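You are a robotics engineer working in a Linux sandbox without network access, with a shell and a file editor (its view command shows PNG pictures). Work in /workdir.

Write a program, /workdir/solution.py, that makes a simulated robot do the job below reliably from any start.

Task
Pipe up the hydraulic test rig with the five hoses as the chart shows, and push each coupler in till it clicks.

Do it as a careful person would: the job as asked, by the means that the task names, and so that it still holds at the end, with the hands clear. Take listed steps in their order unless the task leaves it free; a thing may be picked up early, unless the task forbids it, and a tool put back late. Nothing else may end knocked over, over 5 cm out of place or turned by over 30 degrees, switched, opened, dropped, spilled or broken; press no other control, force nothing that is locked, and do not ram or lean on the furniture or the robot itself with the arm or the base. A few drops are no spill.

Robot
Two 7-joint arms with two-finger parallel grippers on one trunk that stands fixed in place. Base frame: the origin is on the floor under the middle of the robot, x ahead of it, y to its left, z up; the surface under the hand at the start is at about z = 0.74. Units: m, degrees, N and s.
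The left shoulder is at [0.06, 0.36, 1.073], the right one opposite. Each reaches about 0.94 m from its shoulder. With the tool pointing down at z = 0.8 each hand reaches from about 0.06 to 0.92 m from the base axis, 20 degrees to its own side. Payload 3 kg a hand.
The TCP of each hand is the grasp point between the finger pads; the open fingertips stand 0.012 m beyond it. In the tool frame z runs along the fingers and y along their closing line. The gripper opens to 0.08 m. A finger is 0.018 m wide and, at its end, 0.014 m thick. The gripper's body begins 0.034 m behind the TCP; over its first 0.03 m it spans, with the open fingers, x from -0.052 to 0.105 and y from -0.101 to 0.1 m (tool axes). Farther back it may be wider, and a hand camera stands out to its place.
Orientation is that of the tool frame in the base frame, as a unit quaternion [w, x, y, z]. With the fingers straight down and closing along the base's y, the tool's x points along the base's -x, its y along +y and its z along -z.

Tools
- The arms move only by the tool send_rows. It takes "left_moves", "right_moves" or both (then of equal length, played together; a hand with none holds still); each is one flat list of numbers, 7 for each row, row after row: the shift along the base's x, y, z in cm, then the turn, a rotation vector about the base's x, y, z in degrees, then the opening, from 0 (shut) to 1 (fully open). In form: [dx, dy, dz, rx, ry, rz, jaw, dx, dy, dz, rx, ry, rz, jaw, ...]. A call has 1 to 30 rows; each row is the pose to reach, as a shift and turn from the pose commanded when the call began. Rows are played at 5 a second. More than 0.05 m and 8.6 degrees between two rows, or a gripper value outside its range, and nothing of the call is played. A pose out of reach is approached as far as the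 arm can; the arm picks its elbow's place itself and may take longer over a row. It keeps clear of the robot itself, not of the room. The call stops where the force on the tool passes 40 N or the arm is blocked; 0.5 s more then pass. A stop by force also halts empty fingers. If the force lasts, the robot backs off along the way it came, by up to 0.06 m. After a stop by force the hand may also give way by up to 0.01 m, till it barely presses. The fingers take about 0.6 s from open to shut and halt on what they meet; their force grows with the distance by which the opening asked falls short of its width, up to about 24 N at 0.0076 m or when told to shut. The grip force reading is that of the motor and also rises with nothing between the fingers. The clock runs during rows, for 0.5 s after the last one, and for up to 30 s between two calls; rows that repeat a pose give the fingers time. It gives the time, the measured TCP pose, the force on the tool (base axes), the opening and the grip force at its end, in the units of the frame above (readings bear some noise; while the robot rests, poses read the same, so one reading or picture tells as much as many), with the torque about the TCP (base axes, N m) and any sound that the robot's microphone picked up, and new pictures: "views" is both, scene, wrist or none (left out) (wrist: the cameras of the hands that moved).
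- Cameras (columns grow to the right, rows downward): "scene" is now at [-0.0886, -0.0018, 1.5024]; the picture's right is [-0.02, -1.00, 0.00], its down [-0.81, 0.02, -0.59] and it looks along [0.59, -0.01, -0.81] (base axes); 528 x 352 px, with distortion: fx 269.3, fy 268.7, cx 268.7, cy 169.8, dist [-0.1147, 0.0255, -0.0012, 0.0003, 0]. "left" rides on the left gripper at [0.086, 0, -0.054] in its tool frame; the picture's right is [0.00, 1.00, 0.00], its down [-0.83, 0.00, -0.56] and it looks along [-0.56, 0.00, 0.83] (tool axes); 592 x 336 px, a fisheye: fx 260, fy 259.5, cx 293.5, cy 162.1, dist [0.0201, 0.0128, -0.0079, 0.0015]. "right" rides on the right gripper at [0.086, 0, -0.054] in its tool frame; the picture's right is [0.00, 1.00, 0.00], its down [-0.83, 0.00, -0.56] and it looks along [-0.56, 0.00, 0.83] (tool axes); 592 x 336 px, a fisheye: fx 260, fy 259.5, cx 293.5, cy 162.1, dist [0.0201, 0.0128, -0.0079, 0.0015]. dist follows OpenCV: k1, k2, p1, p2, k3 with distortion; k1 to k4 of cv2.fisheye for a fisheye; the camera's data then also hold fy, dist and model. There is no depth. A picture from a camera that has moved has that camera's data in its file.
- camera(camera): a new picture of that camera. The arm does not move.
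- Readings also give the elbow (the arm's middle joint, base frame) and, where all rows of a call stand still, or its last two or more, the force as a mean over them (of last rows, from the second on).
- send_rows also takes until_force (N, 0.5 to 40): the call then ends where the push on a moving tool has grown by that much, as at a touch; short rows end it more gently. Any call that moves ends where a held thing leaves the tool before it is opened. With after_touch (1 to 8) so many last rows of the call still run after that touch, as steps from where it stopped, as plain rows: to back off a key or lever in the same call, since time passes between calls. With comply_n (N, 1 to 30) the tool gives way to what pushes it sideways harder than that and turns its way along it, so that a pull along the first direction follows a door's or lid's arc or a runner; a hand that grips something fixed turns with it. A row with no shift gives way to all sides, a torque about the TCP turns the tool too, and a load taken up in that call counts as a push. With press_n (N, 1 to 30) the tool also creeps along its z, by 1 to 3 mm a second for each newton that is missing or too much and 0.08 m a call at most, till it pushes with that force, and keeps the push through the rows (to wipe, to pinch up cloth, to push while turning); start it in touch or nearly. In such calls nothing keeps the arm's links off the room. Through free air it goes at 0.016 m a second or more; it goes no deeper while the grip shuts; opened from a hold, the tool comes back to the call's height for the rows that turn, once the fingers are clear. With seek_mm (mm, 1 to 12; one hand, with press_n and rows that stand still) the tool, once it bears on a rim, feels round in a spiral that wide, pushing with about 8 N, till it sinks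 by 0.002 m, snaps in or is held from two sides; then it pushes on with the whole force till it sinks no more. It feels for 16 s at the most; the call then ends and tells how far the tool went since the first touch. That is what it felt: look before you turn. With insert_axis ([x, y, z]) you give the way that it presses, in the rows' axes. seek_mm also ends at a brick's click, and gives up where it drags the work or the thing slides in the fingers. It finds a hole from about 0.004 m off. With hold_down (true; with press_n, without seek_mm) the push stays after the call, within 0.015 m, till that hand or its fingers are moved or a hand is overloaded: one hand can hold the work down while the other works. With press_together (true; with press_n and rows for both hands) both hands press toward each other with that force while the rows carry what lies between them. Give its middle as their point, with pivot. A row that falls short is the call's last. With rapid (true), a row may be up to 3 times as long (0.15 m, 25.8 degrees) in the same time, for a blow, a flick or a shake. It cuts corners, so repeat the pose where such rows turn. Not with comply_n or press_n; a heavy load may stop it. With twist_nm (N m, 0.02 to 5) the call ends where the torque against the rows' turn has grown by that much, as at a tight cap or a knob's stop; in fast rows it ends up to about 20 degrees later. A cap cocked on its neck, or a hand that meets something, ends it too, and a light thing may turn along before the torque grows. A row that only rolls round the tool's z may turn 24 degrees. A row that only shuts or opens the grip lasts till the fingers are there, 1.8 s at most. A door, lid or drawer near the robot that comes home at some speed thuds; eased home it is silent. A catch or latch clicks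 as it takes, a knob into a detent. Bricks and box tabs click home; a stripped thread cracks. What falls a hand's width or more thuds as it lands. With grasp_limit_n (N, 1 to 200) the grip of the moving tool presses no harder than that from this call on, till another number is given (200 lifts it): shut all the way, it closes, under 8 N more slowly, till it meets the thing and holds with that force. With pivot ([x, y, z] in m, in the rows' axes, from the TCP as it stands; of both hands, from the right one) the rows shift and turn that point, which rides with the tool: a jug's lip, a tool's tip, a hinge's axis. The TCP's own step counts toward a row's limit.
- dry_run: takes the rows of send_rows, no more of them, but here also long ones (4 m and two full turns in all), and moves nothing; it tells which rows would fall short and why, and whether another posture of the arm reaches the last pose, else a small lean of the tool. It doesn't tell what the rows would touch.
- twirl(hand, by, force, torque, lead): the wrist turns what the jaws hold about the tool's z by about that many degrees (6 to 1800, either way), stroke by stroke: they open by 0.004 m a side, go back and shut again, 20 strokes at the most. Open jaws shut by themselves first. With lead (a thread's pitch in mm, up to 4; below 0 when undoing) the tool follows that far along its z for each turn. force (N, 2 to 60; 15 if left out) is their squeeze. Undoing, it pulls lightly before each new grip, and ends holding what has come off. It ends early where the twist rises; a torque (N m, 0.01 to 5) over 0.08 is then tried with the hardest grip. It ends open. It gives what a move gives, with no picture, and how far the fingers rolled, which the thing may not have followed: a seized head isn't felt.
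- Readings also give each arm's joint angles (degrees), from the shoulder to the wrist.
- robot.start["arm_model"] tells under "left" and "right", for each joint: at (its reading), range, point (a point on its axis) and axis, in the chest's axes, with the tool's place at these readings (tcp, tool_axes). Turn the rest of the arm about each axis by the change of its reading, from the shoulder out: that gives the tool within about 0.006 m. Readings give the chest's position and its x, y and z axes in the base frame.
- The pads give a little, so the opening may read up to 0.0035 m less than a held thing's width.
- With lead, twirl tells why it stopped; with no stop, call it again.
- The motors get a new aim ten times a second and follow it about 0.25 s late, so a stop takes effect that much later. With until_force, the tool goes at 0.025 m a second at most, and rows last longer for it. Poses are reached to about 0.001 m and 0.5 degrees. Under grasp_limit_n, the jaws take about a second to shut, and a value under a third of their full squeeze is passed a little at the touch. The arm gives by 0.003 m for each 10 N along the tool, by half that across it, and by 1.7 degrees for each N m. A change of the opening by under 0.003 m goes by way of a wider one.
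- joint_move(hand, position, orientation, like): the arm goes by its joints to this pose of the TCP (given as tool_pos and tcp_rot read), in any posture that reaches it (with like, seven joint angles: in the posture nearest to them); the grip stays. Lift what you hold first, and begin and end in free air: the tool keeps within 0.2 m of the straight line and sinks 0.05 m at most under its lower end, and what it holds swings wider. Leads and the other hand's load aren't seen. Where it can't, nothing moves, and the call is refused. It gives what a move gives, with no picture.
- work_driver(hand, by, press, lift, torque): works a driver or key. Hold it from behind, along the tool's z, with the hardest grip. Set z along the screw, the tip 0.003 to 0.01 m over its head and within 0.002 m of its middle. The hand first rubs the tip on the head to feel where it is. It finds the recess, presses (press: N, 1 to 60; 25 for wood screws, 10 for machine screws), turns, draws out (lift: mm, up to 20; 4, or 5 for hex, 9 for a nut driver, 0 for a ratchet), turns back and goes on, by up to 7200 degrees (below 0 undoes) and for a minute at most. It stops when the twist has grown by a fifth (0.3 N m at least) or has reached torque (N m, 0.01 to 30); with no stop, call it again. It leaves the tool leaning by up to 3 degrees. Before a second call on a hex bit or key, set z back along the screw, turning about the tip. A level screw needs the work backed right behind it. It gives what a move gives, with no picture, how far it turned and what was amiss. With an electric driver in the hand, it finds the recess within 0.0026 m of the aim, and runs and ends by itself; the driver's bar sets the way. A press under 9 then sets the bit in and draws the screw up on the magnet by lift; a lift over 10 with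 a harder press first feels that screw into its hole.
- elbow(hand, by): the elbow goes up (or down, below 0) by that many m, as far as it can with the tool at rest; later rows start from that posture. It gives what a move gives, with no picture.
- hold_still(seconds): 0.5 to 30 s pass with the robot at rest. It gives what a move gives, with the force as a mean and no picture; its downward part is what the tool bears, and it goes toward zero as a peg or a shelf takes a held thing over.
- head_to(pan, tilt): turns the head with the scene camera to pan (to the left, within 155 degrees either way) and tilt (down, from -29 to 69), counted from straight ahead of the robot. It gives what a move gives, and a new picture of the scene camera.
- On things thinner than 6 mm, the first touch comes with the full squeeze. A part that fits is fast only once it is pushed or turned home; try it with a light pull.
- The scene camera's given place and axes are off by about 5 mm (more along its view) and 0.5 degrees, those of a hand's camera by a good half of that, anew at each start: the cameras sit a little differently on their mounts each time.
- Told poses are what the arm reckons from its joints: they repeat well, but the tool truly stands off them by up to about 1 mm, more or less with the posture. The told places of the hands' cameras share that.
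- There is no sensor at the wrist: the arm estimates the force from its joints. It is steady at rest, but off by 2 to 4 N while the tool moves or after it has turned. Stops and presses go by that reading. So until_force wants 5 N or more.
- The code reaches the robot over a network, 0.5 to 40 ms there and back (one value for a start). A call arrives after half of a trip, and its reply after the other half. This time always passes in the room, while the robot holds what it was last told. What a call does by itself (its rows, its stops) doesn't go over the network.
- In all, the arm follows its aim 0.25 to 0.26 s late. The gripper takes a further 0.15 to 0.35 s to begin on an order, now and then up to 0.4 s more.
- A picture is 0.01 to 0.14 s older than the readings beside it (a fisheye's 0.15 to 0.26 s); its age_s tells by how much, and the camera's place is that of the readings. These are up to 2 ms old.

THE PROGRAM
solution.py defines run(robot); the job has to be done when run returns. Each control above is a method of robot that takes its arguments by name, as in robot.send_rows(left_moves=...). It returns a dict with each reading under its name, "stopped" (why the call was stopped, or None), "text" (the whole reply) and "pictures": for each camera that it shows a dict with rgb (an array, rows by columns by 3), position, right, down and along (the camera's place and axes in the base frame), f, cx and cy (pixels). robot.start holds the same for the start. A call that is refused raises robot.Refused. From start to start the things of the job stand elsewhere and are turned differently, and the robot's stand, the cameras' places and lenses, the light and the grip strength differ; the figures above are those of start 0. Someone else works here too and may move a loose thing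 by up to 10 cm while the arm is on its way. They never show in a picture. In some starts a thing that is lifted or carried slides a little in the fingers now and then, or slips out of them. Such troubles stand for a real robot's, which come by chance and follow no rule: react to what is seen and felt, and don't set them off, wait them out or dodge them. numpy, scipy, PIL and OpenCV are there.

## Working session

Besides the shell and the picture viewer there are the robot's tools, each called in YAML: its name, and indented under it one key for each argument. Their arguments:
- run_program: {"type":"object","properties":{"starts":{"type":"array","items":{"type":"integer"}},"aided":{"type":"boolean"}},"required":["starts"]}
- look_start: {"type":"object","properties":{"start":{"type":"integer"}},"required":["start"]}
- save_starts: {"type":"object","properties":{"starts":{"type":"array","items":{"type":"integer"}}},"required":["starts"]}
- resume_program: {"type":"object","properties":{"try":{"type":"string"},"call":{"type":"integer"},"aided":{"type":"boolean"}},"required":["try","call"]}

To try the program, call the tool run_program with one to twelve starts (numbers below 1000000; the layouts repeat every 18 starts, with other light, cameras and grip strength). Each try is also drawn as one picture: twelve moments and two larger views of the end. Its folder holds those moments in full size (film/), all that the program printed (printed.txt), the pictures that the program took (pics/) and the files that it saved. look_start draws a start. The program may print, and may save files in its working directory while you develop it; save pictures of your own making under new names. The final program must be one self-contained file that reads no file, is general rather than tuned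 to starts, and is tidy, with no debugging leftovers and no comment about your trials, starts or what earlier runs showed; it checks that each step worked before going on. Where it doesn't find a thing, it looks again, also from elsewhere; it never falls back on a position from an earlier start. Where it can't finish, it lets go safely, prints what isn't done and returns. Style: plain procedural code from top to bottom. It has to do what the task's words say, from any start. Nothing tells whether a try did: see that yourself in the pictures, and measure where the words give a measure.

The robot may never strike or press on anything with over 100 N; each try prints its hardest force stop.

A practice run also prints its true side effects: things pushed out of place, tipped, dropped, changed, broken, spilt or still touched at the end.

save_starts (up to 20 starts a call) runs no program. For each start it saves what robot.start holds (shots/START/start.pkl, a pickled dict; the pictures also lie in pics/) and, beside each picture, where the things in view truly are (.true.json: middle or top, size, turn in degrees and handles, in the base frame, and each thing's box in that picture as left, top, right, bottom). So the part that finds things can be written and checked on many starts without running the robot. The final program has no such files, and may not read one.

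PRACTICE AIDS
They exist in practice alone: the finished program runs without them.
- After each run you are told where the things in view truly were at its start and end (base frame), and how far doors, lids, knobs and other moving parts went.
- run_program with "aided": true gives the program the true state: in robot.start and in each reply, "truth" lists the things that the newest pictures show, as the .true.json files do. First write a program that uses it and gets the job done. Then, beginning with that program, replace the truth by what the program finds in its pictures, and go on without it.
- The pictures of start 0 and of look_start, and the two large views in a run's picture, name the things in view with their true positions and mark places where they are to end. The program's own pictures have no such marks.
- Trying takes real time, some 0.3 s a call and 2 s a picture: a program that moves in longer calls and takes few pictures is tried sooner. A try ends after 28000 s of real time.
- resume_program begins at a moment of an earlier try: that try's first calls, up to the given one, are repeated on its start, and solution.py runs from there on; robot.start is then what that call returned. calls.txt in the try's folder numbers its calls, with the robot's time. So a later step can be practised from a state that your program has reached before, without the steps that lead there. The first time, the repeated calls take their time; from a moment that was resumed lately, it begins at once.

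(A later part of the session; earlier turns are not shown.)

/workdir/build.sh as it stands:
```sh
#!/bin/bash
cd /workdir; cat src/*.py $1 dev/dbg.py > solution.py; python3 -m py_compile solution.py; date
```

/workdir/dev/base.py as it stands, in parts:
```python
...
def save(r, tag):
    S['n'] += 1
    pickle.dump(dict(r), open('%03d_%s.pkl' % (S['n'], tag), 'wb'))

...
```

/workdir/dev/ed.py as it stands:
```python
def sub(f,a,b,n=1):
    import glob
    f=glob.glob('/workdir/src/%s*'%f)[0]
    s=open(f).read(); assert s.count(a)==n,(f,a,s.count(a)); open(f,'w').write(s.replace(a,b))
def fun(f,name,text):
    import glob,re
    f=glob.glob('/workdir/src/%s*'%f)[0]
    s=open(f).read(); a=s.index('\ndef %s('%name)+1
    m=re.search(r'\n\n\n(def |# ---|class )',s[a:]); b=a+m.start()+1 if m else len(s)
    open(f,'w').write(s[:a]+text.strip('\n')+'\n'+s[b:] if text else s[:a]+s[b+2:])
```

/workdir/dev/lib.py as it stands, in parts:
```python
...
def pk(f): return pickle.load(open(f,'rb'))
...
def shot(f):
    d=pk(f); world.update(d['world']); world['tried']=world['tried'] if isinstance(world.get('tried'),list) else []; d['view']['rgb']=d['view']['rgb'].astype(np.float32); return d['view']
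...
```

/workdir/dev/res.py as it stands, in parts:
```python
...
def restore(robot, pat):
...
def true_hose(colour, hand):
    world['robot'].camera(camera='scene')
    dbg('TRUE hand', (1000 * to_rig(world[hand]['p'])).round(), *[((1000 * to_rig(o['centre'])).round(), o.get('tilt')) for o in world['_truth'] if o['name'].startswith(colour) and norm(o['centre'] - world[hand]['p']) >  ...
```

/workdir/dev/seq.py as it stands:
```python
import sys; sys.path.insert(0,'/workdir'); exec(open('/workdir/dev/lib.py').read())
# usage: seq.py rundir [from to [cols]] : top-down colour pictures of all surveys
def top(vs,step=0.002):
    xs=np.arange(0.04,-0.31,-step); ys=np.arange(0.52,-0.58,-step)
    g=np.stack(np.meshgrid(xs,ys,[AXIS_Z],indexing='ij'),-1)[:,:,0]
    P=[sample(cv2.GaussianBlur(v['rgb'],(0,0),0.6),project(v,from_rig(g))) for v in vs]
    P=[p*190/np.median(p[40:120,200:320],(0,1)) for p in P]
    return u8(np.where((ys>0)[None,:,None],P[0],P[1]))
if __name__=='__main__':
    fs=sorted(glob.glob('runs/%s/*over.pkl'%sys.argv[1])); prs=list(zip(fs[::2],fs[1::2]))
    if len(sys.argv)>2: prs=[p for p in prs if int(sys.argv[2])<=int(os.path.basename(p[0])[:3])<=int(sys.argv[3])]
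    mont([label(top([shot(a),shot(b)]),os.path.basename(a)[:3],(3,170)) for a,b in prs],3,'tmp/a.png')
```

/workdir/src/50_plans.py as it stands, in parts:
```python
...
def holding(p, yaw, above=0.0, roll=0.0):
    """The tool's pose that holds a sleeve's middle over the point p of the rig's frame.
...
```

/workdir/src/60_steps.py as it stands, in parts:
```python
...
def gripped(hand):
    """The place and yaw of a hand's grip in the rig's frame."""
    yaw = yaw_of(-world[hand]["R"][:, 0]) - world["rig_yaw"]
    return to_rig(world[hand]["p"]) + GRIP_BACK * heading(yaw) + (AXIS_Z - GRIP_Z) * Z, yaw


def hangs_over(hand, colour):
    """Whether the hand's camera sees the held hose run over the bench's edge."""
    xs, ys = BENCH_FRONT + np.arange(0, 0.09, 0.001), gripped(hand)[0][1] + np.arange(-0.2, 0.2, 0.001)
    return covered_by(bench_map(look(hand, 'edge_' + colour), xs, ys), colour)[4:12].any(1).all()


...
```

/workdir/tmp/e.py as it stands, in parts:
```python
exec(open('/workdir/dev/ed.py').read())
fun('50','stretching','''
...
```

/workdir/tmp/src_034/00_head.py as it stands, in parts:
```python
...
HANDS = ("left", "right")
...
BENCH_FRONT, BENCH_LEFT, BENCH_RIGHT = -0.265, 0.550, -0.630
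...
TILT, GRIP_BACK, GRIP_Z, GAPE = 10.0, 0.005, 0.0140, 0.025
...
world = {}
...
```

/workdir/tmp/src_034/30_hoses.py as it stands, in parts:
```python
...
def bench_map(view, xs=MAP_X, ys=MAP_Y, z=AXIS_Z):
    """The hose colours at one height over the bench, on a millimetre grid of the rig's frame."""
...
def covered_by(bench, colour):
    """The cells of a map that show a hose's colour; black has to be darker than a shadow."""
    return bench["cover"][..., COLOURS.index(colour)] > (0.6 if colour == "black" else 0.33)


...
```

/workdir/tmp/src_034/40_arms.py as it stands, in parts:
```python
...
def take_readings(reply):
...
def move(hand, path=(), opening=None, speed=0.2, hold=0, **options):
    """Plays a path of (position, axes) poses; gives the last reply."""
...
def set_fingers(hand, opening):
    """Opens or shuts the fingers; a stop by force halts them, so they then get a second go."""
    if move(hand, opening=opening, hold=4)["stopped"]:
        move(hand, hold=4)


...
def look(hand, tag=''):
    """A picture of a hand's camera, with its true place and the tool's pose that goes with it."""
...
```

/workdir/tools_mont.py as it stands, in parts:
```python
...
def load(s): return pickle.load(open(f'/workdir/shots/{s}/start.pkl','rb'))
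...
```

run_program:
  starts: [104,16,102,3,7,11]
  aided: true

```text
start 104: the program ran to its end; ended at 1049 s after 542 calls; force stops 0; side effects: none; picture: runs/049_start104/film.png
truly, at the start (base frame, m): blue hose middle [0.428, 0.192, 0.744]; blue hose coupler middle [0.407, 0.341, 0.746], turned 118.0 degrees; blue hose coupler middle [0.434, 0.041, 0.746], turned 108.0 degrees; red hose middle [0.548, 0.157, 0.744]; red hose coupler middle [0.586, 0.29, 0.746], turned 10.0 degrees; red hose coupler middle [0.526, 0.016, 0.746], turned 92.0 degrees; yellow hose middle [0.465, -0.254, 0.744]; yellow hose coupler middle [0.471, -0.109, 0.746], turned 38.0 degrees; yellow hose coupler middle [0.46, -0.399, 0.746], turned 25.0 degrees; green hose middle [0.404, -0.003, 0.744]; green hose coupler middle [0.36, 0.144, 0.746], turned 95.0 degrees; green hose coupler middle [0.424, -0.157, 0.746], turned 81.0 degrees; black hose middle [0.484, -0.425, 0.744]; black hose coupler middle [0.448, -0.249, 0.746], turned 95.0 degrees; black hose coupler middle [0.512, -0.603, 0.746], turned 106.0 degrees; hose chart middle [0.861, -0.13, 0.873], turned -89.0 degrees
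truly, at the end (base frame, m): blue hose middle [0.481, 0.107, 0.777]; blue hose coupler middle [0.551, 0.195, 0.789], turned -86.0 degrees; blue hose coupler middle [0.551, 0.03, 0.79], turned -90.0 degrees; red hose middle [0.484, 0.064, 0.787]; red hose coupler middle [0.551, 0.125, 0.79], turned 90.0 degrees; red hose coupler middle [0.551, -0.007, 0.79], turned 89.0 degrees; yellow hose middle [0.48, -0.116, 0.784]; yellow hose coupler middle [0.55, -0.195, 0.79], turned -89.0 degrees; yellow hose coupler middle [0.55, -0.044, 0.79], turned -90.0 degrees; green hose middle [0.482, -0.168, 0.783]; green hose coupler middle [0.55, -0.265, 0.79], turned -90.0 degrees; green hose coupler middle [0.551, -0.081, 0.79], turned -90.0 degrees; black hose middle [0.484, -0.245, 0.786]; black hose coupler middle [0.551, -0.118, 0.79], turned -89.0 degrees; black hose coupler middle [0.55, -0.37, 0.79], turned -90.0 degrees; hose chart middle [0.861, -0.13, 0.873], turned -89.0 degrees
All ten couplers are in.

start 16: the program ran to its end; ended at 919 s after 486 calls; force stops 0; side effects: none; picture: runs/049_start16/film.png
truly, at the start (base frame, m): blue hose middle [0.334, 0.054, 0.744]; blue hose coupler middle [0.345, 0.203, 0.746], turned 49.0 degrees; blue hose coupler middle [0.324, -0.096, 0.746], turned 53.0 degrees; red hose middle [0.484, 0.236, 0.744]; red hose coupler middle [0.487, 0.376, 0.746], turned 42.0 degrees; red hose coupler middle [0.48, 0.096, 0.746], turned 55.0 degrees; yellow hose middle [0.487, -0.199, 0.744]; yellow hose coupler middle [0.482, -0.054, 0.746], turned 63.0 degrees; yellow hose coupler middle [0.493, -0.343, 0.746], turned 53.0 degrees; green hose middle [0.438, 0.162, 0.744]; green hose coupler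 middle [0.412, 0.315, 0.746], turned 58.0 degrees; green hose coupler middle [0.464, 0.009, 0.746], turned 95.0 degrees; black hose middle [0.431, -0.215, 0.744]; black hose coupler middle [0.405, -0.037, 0.746], turned 70.0 degrees; black hose coupler middle [0.456, -0.393, 0.746], turned 104.0 degrees
truly, at the end (base frame, m): blue hose middle [0.481, 0.157, 0.777]; blue hose coupler middle [0.55, 0.08, 0.791], turned -115.0 degrees; blue hose coupler middle [0.55, 0.245, 0.79], turned 93.0 degrees; red hose middle [0.48, 0.103, 0.779]; red hose coupler middle [0.55, 0.175, 0.79], turned -88.0 degrees; red hose coupler middle [0.551, 0.043, 0.79], turned -148.0 degrees; yellow hose middle [0.482, -0.062, 0.782]; yellow hose coupler middle [0.551, 0.006, 0.791], turned 89.0 degrees; yellow hose coupler middle [0.551, -0.145, 0.79], turned -178.0 degrees; green hose middle [0.483, -0.13, 0.779]; green hose coupler middle [0.551, -0.215, 0.79], turned -166.0 degrees; green hose coupler middle [0.551, -0.031, 0.79], turned -28.0 degrees; black hose middle [0.485, -0.2, 0.784]; black hose coupler middle [0.55, -0.32, 0.79], turned 92.0 degrees; black hose coupler middle [0.551, -0.068, 0.79], turned 90.0 degrees; hose chart middle [0.821, -0.113, 0.873], turned -98.0 degrees
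All ten couplers are in.

start 102: the program ran to its end; ended at 1082 s after 537 calls; force stops 0; side effects: none; picture: runs/049_start102/film.png
truly, at the start (base frame, m): blue hose middle [0.32, 0.189, 0.744]; blue hose coupler middle [0.323, 0.339, 0.746], turned 52.0 degrees; blue hose coupler middle [0.317, 0.039, 0.746], turned 56.0 degrees; red hose middle [0.442, 0.122, 0.744]; red hose coupler middle [0.473, 0.258, 0.746], turned 14.0 degrees; red hose coupler middle [0.411, -0.015, 0.746], turned 125.0 degrees; yellow hose middle [0.484, -0.354, 0.744]; yellow hose coupler middle [0.45, -0.213, 0.746], turned 74.0 degrees; yellow hose coupler middle [0.518, -0.495, 0.746], turned 65.0 degrees; green hose middle [0.423, 0.158, 0.745]; green hose coupler middle [0.393, 0.31, 0.746], turned -176.0 degrees; green hose coupler middle [0.452, 0.006, 0.747], turned -58.0 degrees; black hose middle [0.414, -0.226, 0.744]; black hose coupler middle [0.468, -0.055, 0.746], turned 47.0 degrees; black hose coupler middle [0.359, -0.398, 0.746], turned 78.0 degrees; hose chart middle [0.748, -0.044, 0.873], turned -90.0 degrees
truly, at the end (base frame, m): blue hose middle [0.433, 0.106, 0.779]; blue hose coupler middle [0.5, 0.195, 0.79], turned 90.0 degrees; blue hose coupler middle [0.501, 0.03, 0.79], turned -61.0 degrees; red hose middle [0.431, 0.053, 0.778]; red hose coupler middle [0.5, -0.007, 0.79], turned 104.0 degrees; red hose coupler middle [0.501, 0.125, 0.79], turned -14.0 degrees; yellow hose middle [0.434, -0.128, 0.775]; yellow hose coupler middle [0.501, -0.044, 0.79], turned -127.0 degrees; yellow hose coupler middle [0.5, -0.195, 0.79], turned -32.0 degrees; green hose middle [0.434, -0.18, 0.78]; green hose coupler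 middle [0.501, -0.081, 0.79], turned 91.0 degrees; green hose coupler middle [0.5, -0.265, 0.79], turned 90.0 degrees; black hose middle [0.433, -0.248, 0.78]; black hose coupler middle [0.5, -0.118, 0.79], turned -113.0 degrees; black hose coupler middle [0.5, -0.37, 0.79], turned 87.0 degrees; hose chart middle [0.748, -0.044, 0.873], turned -90.0 degrees
All ten couplers are in.

start 3: the program ran to its end; ended at 1104 s after 555 calls; force stops 0; side effects: yellow hose is still touched; picture: runs/049_start3/film.png
truly, at the start (base frame, m): blue hose middle [0.556, 0.169, 0.744]; blue hose coupler middle [0.533, 0.318, 0.746], turned 67.0 degrees; blue hose coupler middle [0.581, 0.021, 0.746], turned 61.0 degrees; red hose middle [0.661, 0.253, 0.744]; red hose coupler middle [0.643, 0.392, 0.746], turned 51.0 degrees; red hose coupler middle [0.679, 0.114, 0.746], turned 64.0 degrees; yellow hose middle [0.533, -0.043, 0.744]; yellow hose coupler middle [0.516, 0.101, 0.746], turned 67.0 degrees; yellow hose coupler middle [0.551, -0.187, 0.746], turned 59.0 degrees; green hose middle [0.56, 0.265, 0.744]; green hose coupler middle [0.523, 0.416, 0.746], turned 65.0 degrees; green hose coupler middle [0.596, 0.114, 0.746], turned 94.0 degrees; black hose middle [0.571, -0.227, 0.744]; black hose coupler middle [0.578, -0.047, 0.746], turned 63.0 degrees; black hose coupler middle [0.564, -0.407, 0.746], turned 94.0 degrees
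truly, at the end (base frame, m): blue hose middle [0.632, 0.256, 0.779]; blue hose coupler middle [0.7, 0.18, 0.79], turned -90.0 degrees; blue hose coupler middle [0.701, 0.345, 0.79], turned -90.0 degrees; red hose middle [0.631, 0.204, 0.778]; red hose coupler middle [0.7, 0.275, 0.79], turned 90.0 degrees; red hose coupler middle [0.701, 0.142, 0.79], turned -129.0 degrees; yellow hose middle [0.704, -0.233, 1.005]; yellow hose coupler middle [0.682, -0.232, 0.98], turned 53.0 degrees; yellow hose coupler middle [0.718, -0.22, 0.891], turned -21.0 degrees; green hose middle [0.636, -0.036, 0.782]; green hose coupler middle [0.699, -0.115, 0.79], turned -75.0 degrees; green hose coupler middle [0.701, 0.069, 0.79], turned 101.0 degrees; black hose middle [0.629, -0.098, 0.78]; black hose coupler middle [0.698, -0.219, 0.79], turned 87.0 degrees; black hose coupler middle [0.7, 0.031, 0.79], turned 93.0 degrees; hose chart middle [0.989, 0.006, 0.873], turned -80.0 degrees
Trying anew: the fingers missed the yellow hose
Not connected: A, UP

start 7: the program ran to its end; ended at 1078 s after 555 calls; force stops 0; side effects: none; picture: runs/049_start7/film.png
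truly, at the start (base frame, m): blue hose middle [0.418, 0.336, 0.744]; blue hose coupler middle [0.401, 0.485, 0.746], turned 60.0 degrees; blue hose coupler middle [0.436, 0.187, 0.746], turned 64.0 degrees; red hose middle [0.545, 0.254, 0.744]; red hose coupler middle [0.539, 0.394, 0.746], turned 45.0 degrees; red hose coupler middle [0.55, 0.114, 0.746], turned 58.0 degrees; yellow hose middle [0.535, -0.163, 0.744]; yellow hose coupler middle [0.574, -0.023, 0.746], turned 120.0 degrees; yellow hose coupler middle [0.496, -0.302, 0.747], turned 40.0 degrees; green hose middle [0.489, 0.174, 0.744]; green hose coupler middle [0.495, 0.329, 0.746], turned 46.0 degrees; green hose coupler middle [0.484, 0.02, 0.746], turned 84.0 degrees; black hose middle [0.462, -0.22, 0.743]; black hose coupler middle [0.399, -0.051, 0.746], turned 92.0 degrees; black hose coupler middle [0.525, -0.389, 0.747], turned 115.0 degrees; hose chart middle [0.86, 0.016, 0.873], turned -92.0 degrees
truly, at the end (base frame, m): blue hose middle [0.532, 0.255, 0.779]; blue hose coupler middle [0.601, 0.18, 0.79], turned 111.0 degrees; blue hose coupler middle [0.601, 0.345, 0.79], turned 91.0 degrees; red hose middle [0.532, 0.203, 0.775]; red hose coupler middle [0.6, 0.143, 0.789], turned -85.0 degrees; red hose coupler middle [0.6, 0.275, 0.79], turned -90.0 degrees; yellow hose middle [0.535, 0.022, 0.775]; yellow hose coupler middle [0.601, 0.106, 0.79], turned -90.0 degrees; yellow hose coupler middle [0.6, -0.045, 0.79], turned 2.0 degrees; green hose middle [0.532, -0.017, 0.783]; green hose coupler middle [0.601, 0.069, 0.79], turned -137.0 degrees; green hose coupler middle [0.6, -0.115, 0.79], turned -93.0 degrees; black hose middle [0.534, -0.098, 0.778]; black hose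 coupler middle [0.601, -0.22, 0.79], turned 90.0 degrees; black hose coupler middle [0.601, 0.032, 0.79], turned 90.0 degrees; hose chart middle [0.86, 0.016, 0.873], turned -92.0 degrees
All ten couplers are in.

start 11: the program ran to its end; ended at 590 s after 325 calls; force stops 0; side effects: none; picture: runs/049_start11/film.png
truly, at the start (base frame, m): blue hose middle [0.573, 0.388, 0.744]; blue hose coupler middle [0.549, 0.536, 0.746], turned 82.0 degrees; blue hose coupler middle [0.597, 0.24, 0.746], turned 115.0 degrees; red hose middle [0.494, 0.227, 0.744]; red hose coupler middle [0.569, 0.346, 0.751], turned 12.0 degrees; red hose coupler middle [0.432, 0.102, 0.746], turned 101.0 degrees; yellow hose middle [0.603, -0.142, 0.744]; yellow hose coupler middle [0.567, -0.002, 0.746], turned 75.0 degrees; yellow hose coupler middle [0.639, -0.283, 0.746], turned 66.0 degrees; green hose middle [0.527, 0.275, 0.745]; green hose coupler middle [0.544, 0.43, 0.746], turned 150.0 degrees; green hose coupler middle [0.507, 0.121, 0.746], turned -29.0 degrees; black hose middle [0.573, -0.063, 0.744]; black hose coupler middle [0.602, 0.115, 0.746], turned 56.0 degrees; black hose coupler middle [0.542, -0.24, 0.746], turned 86.0 degrees
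truly, at the end (base frame, m): blue hose middle [0.583, 0.254, 0.776]; blue hose coupler middle [0.65, 0.18, 0.79], turned 55.0 degrees; blue hose coupler middle [0.651, 0.345, 0.79], turned 90.0 degrees; red hose middle [0.582, 0.203, 0.778]; red hose coupler middle [0.651, 0.143, 0.79], turned 89.0 degrees; red hose coupler middle [0.65, 0.275, 0.79], turned 126.0 degrees; yellow hose middle [0.582, 0.023, 0.78]; yellow hose coupler middle [0.65, -0.045, 0.79], turned -175.0 degrees; yellow hose coupler middle [0.65, 0.106, 0.79], turned 64.0 degrees; green hose middle [0.582, -0.03, 0.783]; green hose coupler middle [0.65, 0.069, 0.791], turned -153.0 degrees; green hose coupler middle [0.65, -0.115, 0.79], turned -14.0 degrees; black hose middle [0.584, -0.098, 0.779]; black hose coupler middle [0.651, 0.032, 0.79], turned -91.0 degrees; black hose coupler middle [0.651, -0.22, 0.79], turned -88.0 degrees; hose chart middle [0.955, 0.014, 0.873], turned -90.0 degrees
All ten couplers are in.
```

```bash
cd /workdir; python3 dev/edge.py '049*'; grep "NOTE hangs\|FAILED\|RESULT\|thud\|leant" runs/049*/log.txt | cut -c1-200
```

```text
049_start102 [-209, -208, -205, -190, -181, -178, -175, -174, -169, -168, -166, -165, -163, -163, -161]
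049_start104 c108 23 relay r bla [-.188 -.229] at -249,-156,117 far [-.212 .085] cost 12.0 => [('bla', -153, -135, 117), ('bla', -248, -437, -153)] 
049_start104 c124 26 relay r gre [-.152 -.46 ] at -154,-425,-50 far [-.174 -.173] cost 11.2 => [('gre', -149, 177, 72), ('gre', -141, -116, -75), ('bla', -258, -462, -150)] 
049_start104 [-258, -248, -205, -194, -184, -176, -174, -168, -166, -162, -161, -161, -158, -156, -155, -153]
/049_start11 [-209, -164, -153]
/049_start16 [-217, -215, -212, -211, -210, -200, -190, -185, -176, -171, -161, -160]
s/049_start3 [-215, -206, -204, -195, -187, -185, -174, -170, -167, -167, -166, -162, -154, -150, -147, -146, -119, -64]
s/049_start7 [-199, -194, -185, -184, -177, -175, -173, -171, -171, -169, -161, -161, -157, -152, -150, -139]
runs/049_start102/log.txt:[1082 c537] RESULT []
runs/049_start104/log.txt:[556 c292] NOTE hangs over
runs/049_start104/log.txt:[568 c296] NOTE hangs over
runs/049_start104/log.txt:[584 c300] NOTE hangs over
runs/049_start104/log.txt:[1049 c542] RESULT []
runs/049_start11/log.txt:[590 c325] RESULT []
runs/049_start16/log.txt:[919 c486] RESULT []
runs/049_start3/log.txt:[77 c47] NOTE hangs over
runs/049_start3/log.txt:[379 c178] NOTE hangs over
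runs/049_start3/log.txt:[392 c182] NOTE hangs over
runs/049_start3/log.txt:[404 c186] NOTE hangs over
runs/049_start3/log.txt:[1063 c531] FAILED the fingers missed the yellow hose
runs/049_start3/log.txt:[1104 c555] RESULT ['A', 'UP']
runs/049_start7/log.txt:[1078 c555] RESULT []
```

```bash
cd /workdir && grep -B1 "NOTE hangs" runs/049*/log.txt | grep pic | cut -c1-100; tail -62 runs/049_start3/log.txt | grep -v option | cut -c1-190; python3 - <<'E'
import pickle, numpy as np, glob, re, cv2
from PIL import Image
ims=[]
for d in ('049_start104','049_start3'):
    T=open('runs/%s/log.txt'%d).read()
    for n,t in re.findall(r'pic (\d+) (edge_\w+) \w+\n[^\n]*NOTE hangs',T):
        ims.append(cv2.resize(np.asarray(pickle.load(open('runs/%s/%03d_%s.pkl'%(d,int(n),t),'rb'))['view']['rgb']).astype('uint8'),None,fx=.66,fy=.66,interpolation=cv2.INTER_AREA))
while len(ims)%3: ims.append(ims[0]*0)
Image.fromarray(np.vstack([np.hstack(ims[i:i+3]) for i in range(0,len(ims),3)])).save('tmp/a.png')
E
```

```text
runs/049_start104/log.txt-[556 c292] pic 59 edge_black left
runs/049_start104/log.txt-[568 c296] pic 60 edge_black left
runs/049_start104/log.txt-[584 c300] pic 61 edge_black left
runs/049_start3/log.txt-[77 c47] pic 12 edge_black right
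runs/049_start3/log.txt-[379 c178] pic 38 edge_blue left
runs/049_start3/log.txt-[392 c182] pic 39 edge_blue left
runs/049_start3/log.txt-[404 c186] pic 40 edge_blue left
[1027 c512]    . send_ r [-80.0, -260.3, 259.9] F [1.2, -0.5, 0.4] w 0.0 24.6 q 16 27 2 89 6 85 16 
[1029 c513]    . joint l [-80.0, 258.8, 260.5] F [3.5, 4.6, -1.9] w 0.0 24.0 q -1 21 0 98 0 83 0 
[1029 c514] pic 102 over left
[1029 c515] pic 103 over right
[1029 c515] ENDS yel(-67,-315,162)2.3 yel(-119,-155,135)1.8
[1029 c515] PLAN 102 rake right yellow [-0.119 -0.155] at -68,-185,0 far [1. 0.] cost 21.2
[1034 c516]    . joint l [-99.9, 500.7, 279.8] F [2.7, 4.2, -1.1] w 0.0 24.0 q -22 17 -1 102 -4 71 -21 
[1036 c517]    . joint r [-87.8, -186.0, 183.5] F [2.3, -2.6, -0.5] w 0.0 24.3 q 29 20 -2 120 -13 28 37 
[1038 c518]    . send_ r [-67.7, -185.3, 26.5] F [1.3, -2.2, 1.1] w 0.0 24.4 q 30 41 -5 112 -15 14 40 
[1041 c519]    . send_ r [-67.8, -186.2, 14.2] F [1.1, 0.5, -0.6] w 0.0 24.3 q 30 43 -5 112 -15 13 40 STOP stopped in row 13 (right hand): the force on the tool changed by as much as was ask
[1041 c519] touch 0.0142
[1044 c520]    . send_ r [-96.2, -190.2, 20.5] F [5.7, 0.2, 2.2] w 0.0 24.3 q 33 39 -7 118 -15 9 42 STOP stopped in row 10 (right hand): the force on the tool changed by as much as was asked
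[1045 c521]    . send_ r [-98.1, -192.5, 174.2] F [-0.5, 0.4, 0.8] w 0.0 24.7 q 27 20 0 120 -9 31 34 
[1047 c522]    . joint r [-79.7, -260.1, 260.2] F [-2.0, 1.2, -0.2] w 0.0 24.1 q 15 27 3 89 5 85 16 
[1048 c523]    . joint l [-79.5, 258.3, 259.8] F [2.3, 4.4, -0.1] w 0.0 24.3 q 0 20 0 99 0 82 0 
[1048 c524] pic 104 over left
[1048 c525] pic 105 over right
[1048 c525] ENDS yel(-76,-302,171)2.0 yel(-14,-210,-24)1.9
[1048 c525] PLAN 104 relay right yellow [-0.014 -0.21 ] at -70,-153,-10 far [-0.077 -0.124] cost 28.2
[1054 c526]    . joint l [-100.3, 500.1, 279.8] F [1.6, 3.4, -1.3] w 0.0 24.2 q -21 17 -2 102 -3 70 -22 
[1056 c527]    . joint r [-75.6, -152.4, 129.6] F [-0.3, -0.3, 0.3] w 0.0 24.3 q 71 41 -44 108 34 37 19 
[1058 c528]    . send_ r [-75.1, -153.5, 30.4] F [-1.0, 0.9, -1.1] w 0.0301 0.0 q 65 51 -36 105 41 30 15 
[1060 c529]    . send_ r [-75.1, -153.0, 13.8] F [0.5, -1.4, 1.0] w 0.0301 0.2 q 64 53 -34 104 42 28 15 
[1061 c530]    . send_ r [-75.1, -153.0, 13.8] F [0.4, -1.1, 0.6] w 0.0 24.3 q 64 53 -34 104 42 28 15 
[1063 c531]    . send_ r [-75.1, -153.0, 13.8] F [0.5, -1.1, 0.4] w 0.0251 0.0 q 64 53 -34 104 42 28 15 
[1063 c531] FAILED the fingers missed the yellow hose
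[1065 c532]    . send_ r [-85.2, -153.8, 169.3] F [1.2, -1.2, -0.3] w 0.0251 0.2 q 75 36 -48 111 30 40 21 
[1067 c533]    . joint r [-80.5, -259.8, 259.8] F [0.8, 0.7, 0.2] w 0.0251 0.1 q 16 27 2 89 6 85 16 
[1069 c534]    . send_ r [-80.4, -260.6, 259.7] F [0.2, 0.3, 1.2] w 0.0028 30.7 q 16 27 2 89 6 85 16 
[1071 c535]    . joint l [-79.9, 260.8, 260.1] F [2.4, 4.5, -1.4] w 0.0 24.2 q -1 20 0 99 0 83 0 
[1071 c536] pic 106 over left
[1071 c537] pic 107 over right
[1071 c537] ENDS yel(-64,-299,-83)0.0
[1071 c537] PLAN 106 rake right yellow [-0.064 -0.299] at -53,-263,0 far [1. 0.] cost 21.2
[1075 c538]    . joint l [-99.1, 499.0, 280.1] F [2.4, 4.7, -1.7] w 0.0 25.0 q -21 17 -2 102 -4 70 -21 
[1077 c539]    . joint r [-73.7, -263.8, 184.2] F [0.6, -1.7, 0.8] w 0.0028 31.1 q 23 17 -4 124 -9 25 28 
[1080 c540]    . send_ r [-53.8, -263.5, 25.4] F [0.0, -1.3, 2.3] w 0.0028 31.2 q 24 40 -5 117 -10 10 29 
[1083 c541]    . send_ r [-54.2, -263.8, 14.1] F [1.1, 1.1, 0.1] w 0.0028 31.3 q 24 41 -5 116 -10 9 29 STOP stopped in row 13 (right hand): the force on the tool changed by as much as was as
[1083 c541] touch 0.0141
[1086 c542]    . send_ r [-97.6, -260.1, 17.4] F [7.5, 0.7, -0.2] w 0.0028 31.1 q 27 37 -7 125 -10 5 32 STOP stopped in row 13 (right hand): the force on the tool changed by as much as was a
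[1087 c543]    . send_ r [-100.4, -260.0, 167.4] F [-0.7, 0.3, -1.0] w 0.0028 31.2 q 23 16 -2 126 -6 28 26 
[1090 c544]    . joint r [-80.2, -260.0, 259.6] F [-1.1, 1.3, -0.7] w 0.0028 31.4 q 16 27 2 89 6 85 16 
[1092 c545]    . joint l [-80.2, 261.8, 260.1] F [2.7, 4.5, -1.1] w 0.0 24.6 q 0 21 0 98 0 83 0 
[1092 c546] pic 108 over left
[1092 c547] pic 109 over right
[1092 c547] ENDS yel(-2,-335,-67)0.0
[1095 c548]    . joint r [-120.0, -170.7, 229.6] F [-0.7, -0.4, -1.3] w 0.0028 30.8 q 26 23 2 100 6 70 24 
[1097 c549]    . joint l [-119.7, 170.7, 229.3] F [2.7, 5.3, -0.2] w 0.0 24.4 q 5 13 4 115 2 67 8 
[1097 c550] pic 110 over left
[1097 c551] pic 111 over right
[1097 c551] ENDS yel(-69,-144,159)2.8 yel(-21,-207,-120)2.0
[1101 c552]    . joint r [-20.0, -330.7, 319.7] F [-1.7, 1.5, 0.3] w 0.0028 31.1 q 10 38 0 63 4 104 10 
[1104 c553]    . joint l [-19.9, 329.8, 320.1] F [3.8, 4.4, -0.9] w 0.0 24.0 q -4 34 -2 68 -1 102 -6 
[1104 c554] pic 112 over left
[1104 c555] pic 113 over right
[1104 c555] ENDS yel(60,-383,-159)1.3
[1104 c555] RESULT ['A', 'UP']
```

View /workdir/tmp/a.png

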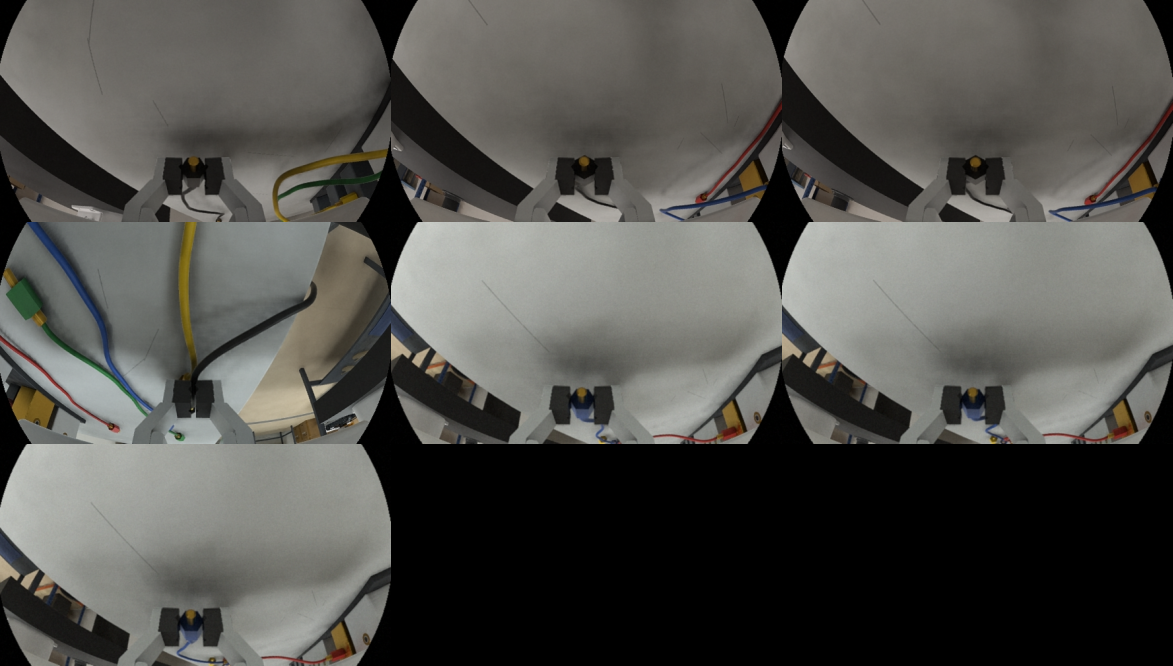

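```bash
cd /workdir && python3 - <<'E'
__name__='y'; exec(open('/workdir/dev/fin.py').read())
for f in sorted(glob.glob('runs/04[1-9]*/*edge*.pkl')):
    v=shot(f); d=pk(f); hand=d['hand']; colour=f.split('_')[-1][:-4]; p,yaw=gripped(hand)
    m=bench_map(v,BENCH_FRONT+np.arange(0,.09,.001),p[1]+np.arange(-.2,.2,.001)); c=covered_by(m,colour)
    if c[4:12].any(): print(f[5:],p[:2].round(3),round(yaw),c[4:12].any(1).all(),c[4:30].any(1).mean().round(2),np.percentile(np.nonzero(c[4:12])[1]-200,[0,100]),m['range'][4:12][c[4:12]].min().round(3))
E
grep "PLAN\|ENDS\|FAILED\|FUZZ" runs/049_start3/log.txt | tail -32 | cut -c1-150; python3 dev/seq.py 049_start3 84 111
```

```text
041_start16/001_edge_black.pkl [-0.185  0.125] -90 True 1.0 [-63.  69.] 0.105
041_start16/002_edge_black.pkl [-0.185  0.125] -90 True 1.0 [-64.  69.] 0.105
042_start104/001_edge_yellow.pkl [-0.21   0.105] 90 True 1.0 [-59. -47.] 0.09
043_start16/001_edge_black.pkl [-0.185  0.125] -90 True 1.0 [-65. -48.] 0.178
043_start16/002_edge_black.pkl [-0.185  0.125] -90 True 1.0 [-64.  69.] 0.105
044_start16/001_edge_black.pkl [-0.185  0.125] -90 True 1.0 [-66. -49.] 0.178
044_start16/002_edge_black.pkl [-0.185  0.125] -90 False 0.04 [28. 69.] 0.105
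045_start16/001_edge_black.pkl [-0.185  0.125] -90 True 1.0 [-63.  69.] 0.105
045_start16/002_edge_black.pkl [-0.162  0.126] -115 False 0.27 [-40. 118.] 0.15
046_start104/001_edge_yellow.pkl [-0.21   0.105] 90 True 1.0 [-58. -46.] 0.09
046_start104/002_edge_yellow.pkl [-0.16   0.105] 90 True 1.0 [-82.   3.] 0.115
046_start104/003_edge_yellow.pkl [-0.16   0.105] 90 True 1.0 [-14.  -1.] 0.142
047_start16/001_edge_black.pkl [-0.185  0.125] -90 True 1.0 [-63.  69.] 0.106
047_start16/002_edge_black.pkl [-0.16   0.125] -130 True 0.38 [-16. 130.] 0.168
048_start104/001_edge_yellow.pkl [-0.21   0.105] 90 True 1.0 [-58. -46.] 0.091
049_start102/024_edge_black.pkl [-0.16  -0.365] 89 False 0.27 [-79. 115.] 0.115
049_start102/053_edge_black.pkl [-0.21  -0.425] 94 False 0.08 [-13.  60.] 0.118
049_start104/040_edge_yellow.pkl [-0.16  -0.405] -89 False 0.65 [-59. -57.] 0.195
049_start104/059_edge_black.pkl [-0.16  -0.019] -110 True 0.38 [-49. 100.] 0.142
049_start104/060_edge_black.pkl [-0.161  0.281] -109 True 0.42 [-64. 106.] 0.142
049_start104/061_edge_black.pkl [-0.16   0.281] -108 True 0.38 [-64. 106.] 0.142
049_start104/064_edge_black.pkl [-0.16  -0.165] 89 False 0.19 [-88.  48.] 0.12
049_start104/067_edge_black.pkl [-0.16   0.115] -90 False 0.19 [33. 80.] 0.117
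049_start104/073_edge_black.pkl [-0.185  0.1  ] -100 False 0.19 [39. 94.] 0.107
049_start11/015_edge_black.pkl [-0.16  -0.405] -90 False 0.04 [ 2. 34.] 0.14
049_start16/015_edge_black.pkl [-0.16 -0.46] 110 False 0.23 [-98.  46.] 0.143
049_start16/035_edge_black.pkl [-0.16 -0.38] 109 False 0.27 [-103.   67.] 0.142
049_start3/012_edge_black.pkl [-0.21   0.075] 90 True 1.0 [-62. -48.] 0.086
049_start3/013_edge_black.pkl [-0.16   0.074] 90 False 0.19 [10. 21.] 0.157
049_start3/038_edge_blue.pkl [-0.16  0.35] -110 True 0.46 [ 4. 94.] 0.141
049_start3/039_edge_blue.pkl [-0.16  0.35] -110 True 0.5 [ 5. 94.] 0.139
049_start3/040_edge_blue.pkl [-0.16   0.349] -110 True 0.42 [ 5. 94.] 0.14
049_start3/052_edge_black.pkl [-0.16  -0.225] -90 False 0.12 [-30.   5.] 0.148
049_start3/074_edge_yellow.pkl [-0.16  0.06] -110 False 0.04 [56. 56.] 0.148
049_start3/089_edge_yellow.pkl [-0.16  -0.416] 110 False 0.04 [-82. -79.] 0.146
049_start7/015_edge_black.pkl [-0.16  -0.225] 90 False 0.15 [-82.  49.] 0.12
[778 c388] PLAN 78 relay right yellow [-0.165 -0.301] at -191,-231,-71 far [-0.173 -0.036] cost 7.1
[805 c403] ENDS yel(-167,-380,-102)2.7 yel(-111,-97,78)2.5
[805 c403] FUZZ 9
[805 c403] PLAN 81 relay right yellow [-0.167 -0.38 ] at -159,-346,84 far [-0.113 -0.115] cost 6.1
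[835 c418] ENDS yel(-147,-457,-72)2.7 yel(-130,-179,75)2.3
[835 c418] FUZZ 21
[835 c418] PLAN 84 relay right yellow [-0.147 -0.457] at -175,-366,-86 far [-0.132 -0.195] cost 8.1
[871 c435] ENDS yel(-149,177,84)2.5 yel(-154,-102,-78)2.2
[871 c435] FUZZ 9
[871 c435] PLAN 87 relay right yellow [-0.149  0.177] at -149,132,-48 far [-0.156 -0.085] cost 8.4
[907 c452] ENDS yel(-150,-458,-75)2.7 yel(-146,-187,96)2.4
[907 c452] FUZZ 13
[907 c452] PLAN 90 relay right yellow [-0.15  -0.458] at -167,-406,-63 far [-0.143 -0.202] cost 6.6
[941 c469] ENDS yel(-180,135,75)2.5 yel(-195,-118,-57)2.1
[941 c469] FUZZ 0
[941 c469] PLAN 93 relay right yellow [-0.195 -0.118] at -195,-118,-57 far [-0.181  0.125] cost 3.8
[970 c484] ENDS yel(-162,-261,-75)2.6 yel(-185,9,105)2.4
[970 c484] FUZZ 13
[970 c484] PLAN 96 relay right yellow [-0.162 -0.261] at -179,-209,-67 far [-0.18  -0.006] cost 6.4
[998 c499] ENDS yel(-166,-347,-135)2.6 yel(-158,-138,177)2.5
[998 c499] FUZZ 13
[998 c499] PLAN 99 relay right yellow [-0.166 -0.347] at -133,-302,39 far [-0.134 -0.14 ] cost 7.7
[1029 c515] ENDS yel(-67,-315,162)2.3 yel(-119,-155,135)1.8
[1029 c515] PLAN 102 rake right yellow [-0.119 -0.155] at -68,-185,0 far [1. 0.] cost 21.2
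[1048 c525] ENDS yel(-76,-302,171)2.0 yel(-14,-210,-24)1.9
[1048 c525] PLAN 104 relay right yellow [-0.014 -0.21 ] at -70,-153,-10 far [-0.077 -0.124] cost 28.2
[1063 c531] FAILED the fingers missed the yellow hose
[1071 c537] ENDS yel(-64,-299,-83)0.0
[1071 c537] PLAN 106 rake right yellow [-0.064 -0.299] at -53,-263,0 far [1. 0.] cost 21.2
[1092 c547] ENDS yel(-2,-335,-67)0.0
[1097 c551] ENDS yel(-69,-144,159)2.8 yel(-21,-207,-120)2.0
[1104 c555] ENDS yel(60,-383,-159)1.3
```

View /workdir/tmp/a.png

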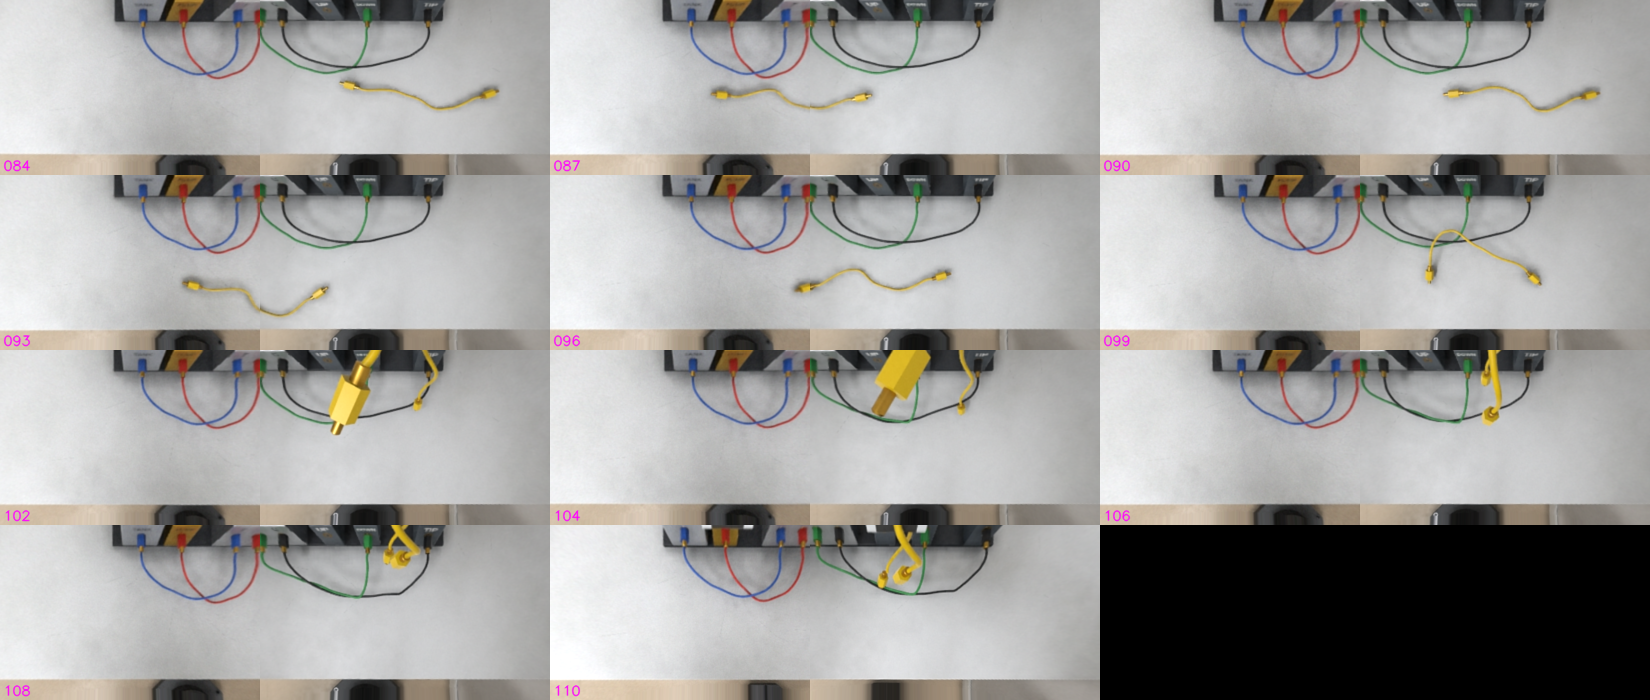

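```bash
cd /workdir && awk '/PLAN 96 /,/pic 103 over/' runs/049_start3/log.txt | grep -v option| cut -c1-150; python3 - <<'E'
import pickle, numpy as np, glob, re, cv2
from PIL import Image
ims=[np.asarray(pickle.load(open(glob.glob('runs/049_start3/%03d_*.pkl'%n)[0],'rb'))['view']['rgb']).astype('uint8') for n in (98,101,103,105)]
Image.fromarray(np.vstack([np.hstack(ims[i:i+2]) for i in range(0,len(ims),2)])).save('tmp/a.png')
E
```

```text
[970 c484] PLAN 96 relay right yellow [-0.162 -0.261] at -179,-209,-67 far [-0.18  -0.006] cost 6.4
[975 c485]    . joint l [-99.9, 499.9, 280.4] F [1.4, 4.1, -0.5] w 0.0 24.0 q -21 17 -2 102 -4 70 -22 
[978 c486]    . joint r [-181.8, -204.4, 128.9] F [0.3, 1.0, -0.2] w 0.0 23.8 q 93 36 -61 128 34 41 76 
[980 c487]    . send_ r [-181.5, -204.7, 30.1] F [-1.1, 0.0, 0.1] w 0.0329 0.2 q 82 46 -46 124 44 32 71 
[982 c488]    . send_ r [-181.6, -204.9, 14.2] F [0.1, -0.4, 0.2] w 0.0329 0.1 q 80 47 -44 124 46 31 71 
[983 c489]    . send_ r [-181.6, -204.9, 14.2] F [0.3, -0.4, 0.4] w 0.0025 31.6 q 80 47 -44 124 46 31 71 
[988 c490]    . send_ r [-160.3, -280.9, 28.8] F [2.3, 0.4, -1.3] w 0.0025 30.9 q 77 48 -50 125 48 37 83 
[988 c491] pic 98 edge_yellow right
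[989 c492]    . send_ r [-159.6, -280.4, 17.9] F [1.0, -0.2, 1.4] w 0.0025 30.6 q 76 49 -48 124 49 36 82 
[991 c493]    . send_ r [-159.6, -280.4, 17.9] F [0.8, -0.2, 1.1] w 0.0245 0.1 q 76 49 -48 124 49 36 82 
[993 c494]    . send_ r [-159.9, -280.5, 144.6] F [-0.6, -0.1, 1.1] w 0.0245 0.1 q 90 37 -68 128 36 46 89 
[995 c495]    . joint r [-79.5, -259.8, 259.9] F [-3.1, 2.9, -0.5] w 0.0245 0.1 q 16 27 2 89 6 85 16 
[997 c496]    . send_ r [-79.6, -260.0, 260.0] F [-3.1, 3.3, 0.1] w 0.0 20.9 q 16 27 2 89 6 85 16 
[998 c497]    . joint l [-79.9, 259.7, 260.2] F [1.7, 5.3, -0.9] w 0.0 24.1 q 0 21 0 98 0 83 0 
[998 c498] pic 99 over left
[998 c499] pic 100 over right
[998 c499] ENDS yel(-166,-347,-135)2.6 yel(-158,-138,177)2.5
[998 c499] FUZZ 13
[998 c499] PLAN 99 relay right yellow [-0.166 -0.347] at -133,-302,39 far [-0.134 -0.14 ] cost 7.7
[1003 c500]    . joint l [-99.8, 500.1, 279.9] F [3.1, 3.1, 0.1] w 0.0 24.6 q -21 17 -2 102 -4 70 -22 
[1006 c501]    . joint r [-138.2, -306.0, 128.9] F [-4.3, 3.1, -0.5] w 0.0 21.8 q 7 15 10 137 4 19 -28 
[1007 c502]    . send_ r [-137.2, -306.2, 30.4] F [-4.0, 1.5, -0.2] w 0.0329 0.2 q 8 30 8 134 2 7 -27 
[1009 c503]    . send_ r [-137.8, -306.1, 14.4] F [-0.9, 1.2, -0.7] w 0.0329 0.0 q 9 33 7 133 1 6 -27 
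[1011 c504]    . send_ r [-137.8, -306.0, 14.4] F [-0.8, 1.4, -0.6] w 0.0031 30.6 q 9 33 7 133 1 6 -27 
[1016 c505]    . send_ r [-160.1, -420.2, 99.3] F [-1.6, 2.5, -0.4] w 0.0031 31.4 q -8 16 12 139 16 26 -101 
[1017 c506]    . send_ r [-160.1, -409.8, 28.8] F [-0.4, 1.1, 0.3] w 0.0031 31.2 q -7 27 12 136 15 17 -101 
[1017 c507] pic 101 edge_yellow right
[1018 c508]    . send_ r [-159.7, -410.0, 17.2] F [-1.0, 0.3, 0.3] w 0.0028 30.9 q -7 29 12 136 15 16 -101 
[1020 c509]    . send_ r [-159.8, -410.0, 17.3] F [-0.8, 0.8, 0.1] w 0.0251 0.1 q -7 29 12 136 15 16 -101 
[1022 c510]    . send_ r [-160.3, -410.5, 144.2] F [-1.0, 0.2, -2.1] w 0.0251 0.2 q -8 9 13 139 15 32 -98 
[1026 c511]    . joint r [-79.8, -260.2, 260.0] F [1.4, -0.8, -0.7] w 0.0251 0.0 q 16 27 2 89 5 85 16 
[1027 c512]    . send_ r [-80.0, -260.3, 259.9] F [1.2, -0.5, 0.4] w 0.0 24.6 q 16 27 2 89 6 85 16 
[1029 c513]    . joint l [-80.0, 258.8, 260.5] F [3.5, 4.6, -1.9] w 0.0 24.0 q -1 21 0 98 0 83 0 
[1029 c514] pic 102 over left
[1029 c515] pic 103 over right
```

View /workdir/tmp/a.png

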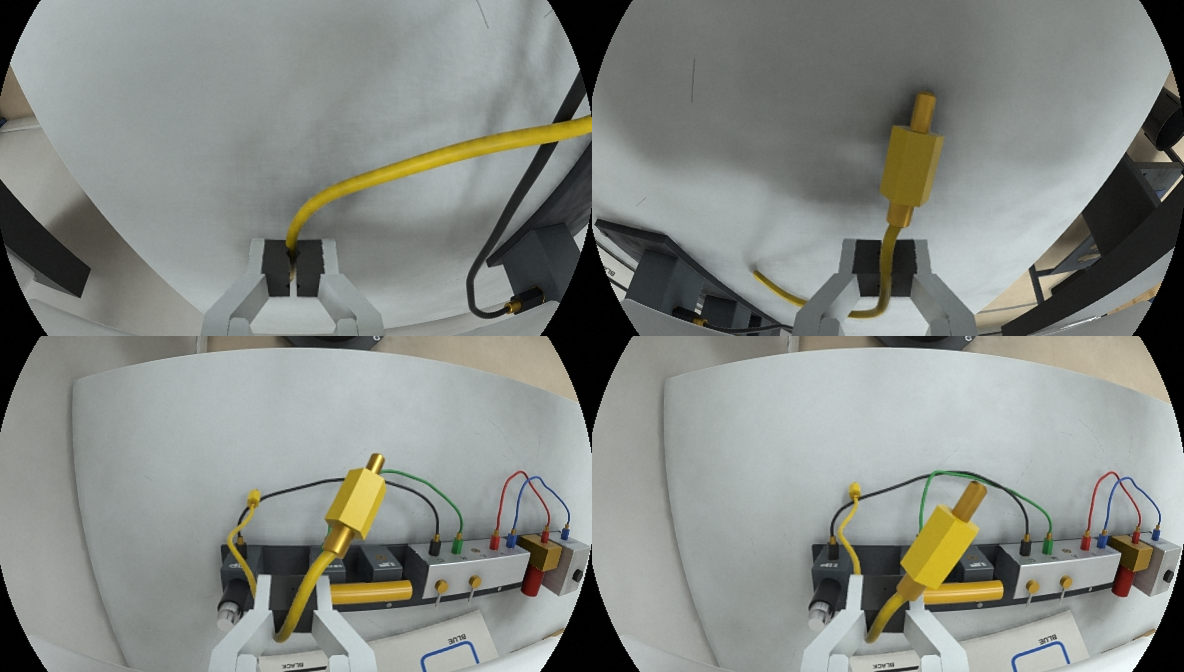

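```bash
cd /workdir && python3 - <<'E'
exec(open('dev/ed.py').read())
sub('60','colour)[4:12].any(1).all()','colour)[4:30].any(1).mean() > 0.8')
E
cat > tmp/x.py <<'E'

def run(robot):
    t = robot.start['time_s']
    restore(robot, '049_start3/101_edge_yellow' if t > 1000 else '046_start104/003_edge_yellow'); take_readings(robot.start)
    for h in HANDS: world[h]['aim']=(world[h]['p'],world[h]['R'])
    h='right'; world[h]['opening']=0.0; col='yellow'
    set_fingers(h, GAPE); look(h,'x')
    g=gripped(h)
    move(h,[holding(*g,.01)]); set_fingers(h,.06); look(h,'x')
    move(h, [holding(*g, above) for above in (0.02, 0.03, 0.127)]); true_hose(col,h); look(h,'x')
E
./build.sh "dev/res.py tmp/x.py"; tail -8 runs/046_start104/calls.txt
```

```text
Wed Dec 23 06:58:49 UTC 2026
377 775.9 s camera
378 781.0 s send_rows
379 783.7 s send_rows
380 783.7 s camera
381 784.8 s send_rows
382 786.5 s send_rows
383 788.2 s send_rows
384 788.2 s camera
```

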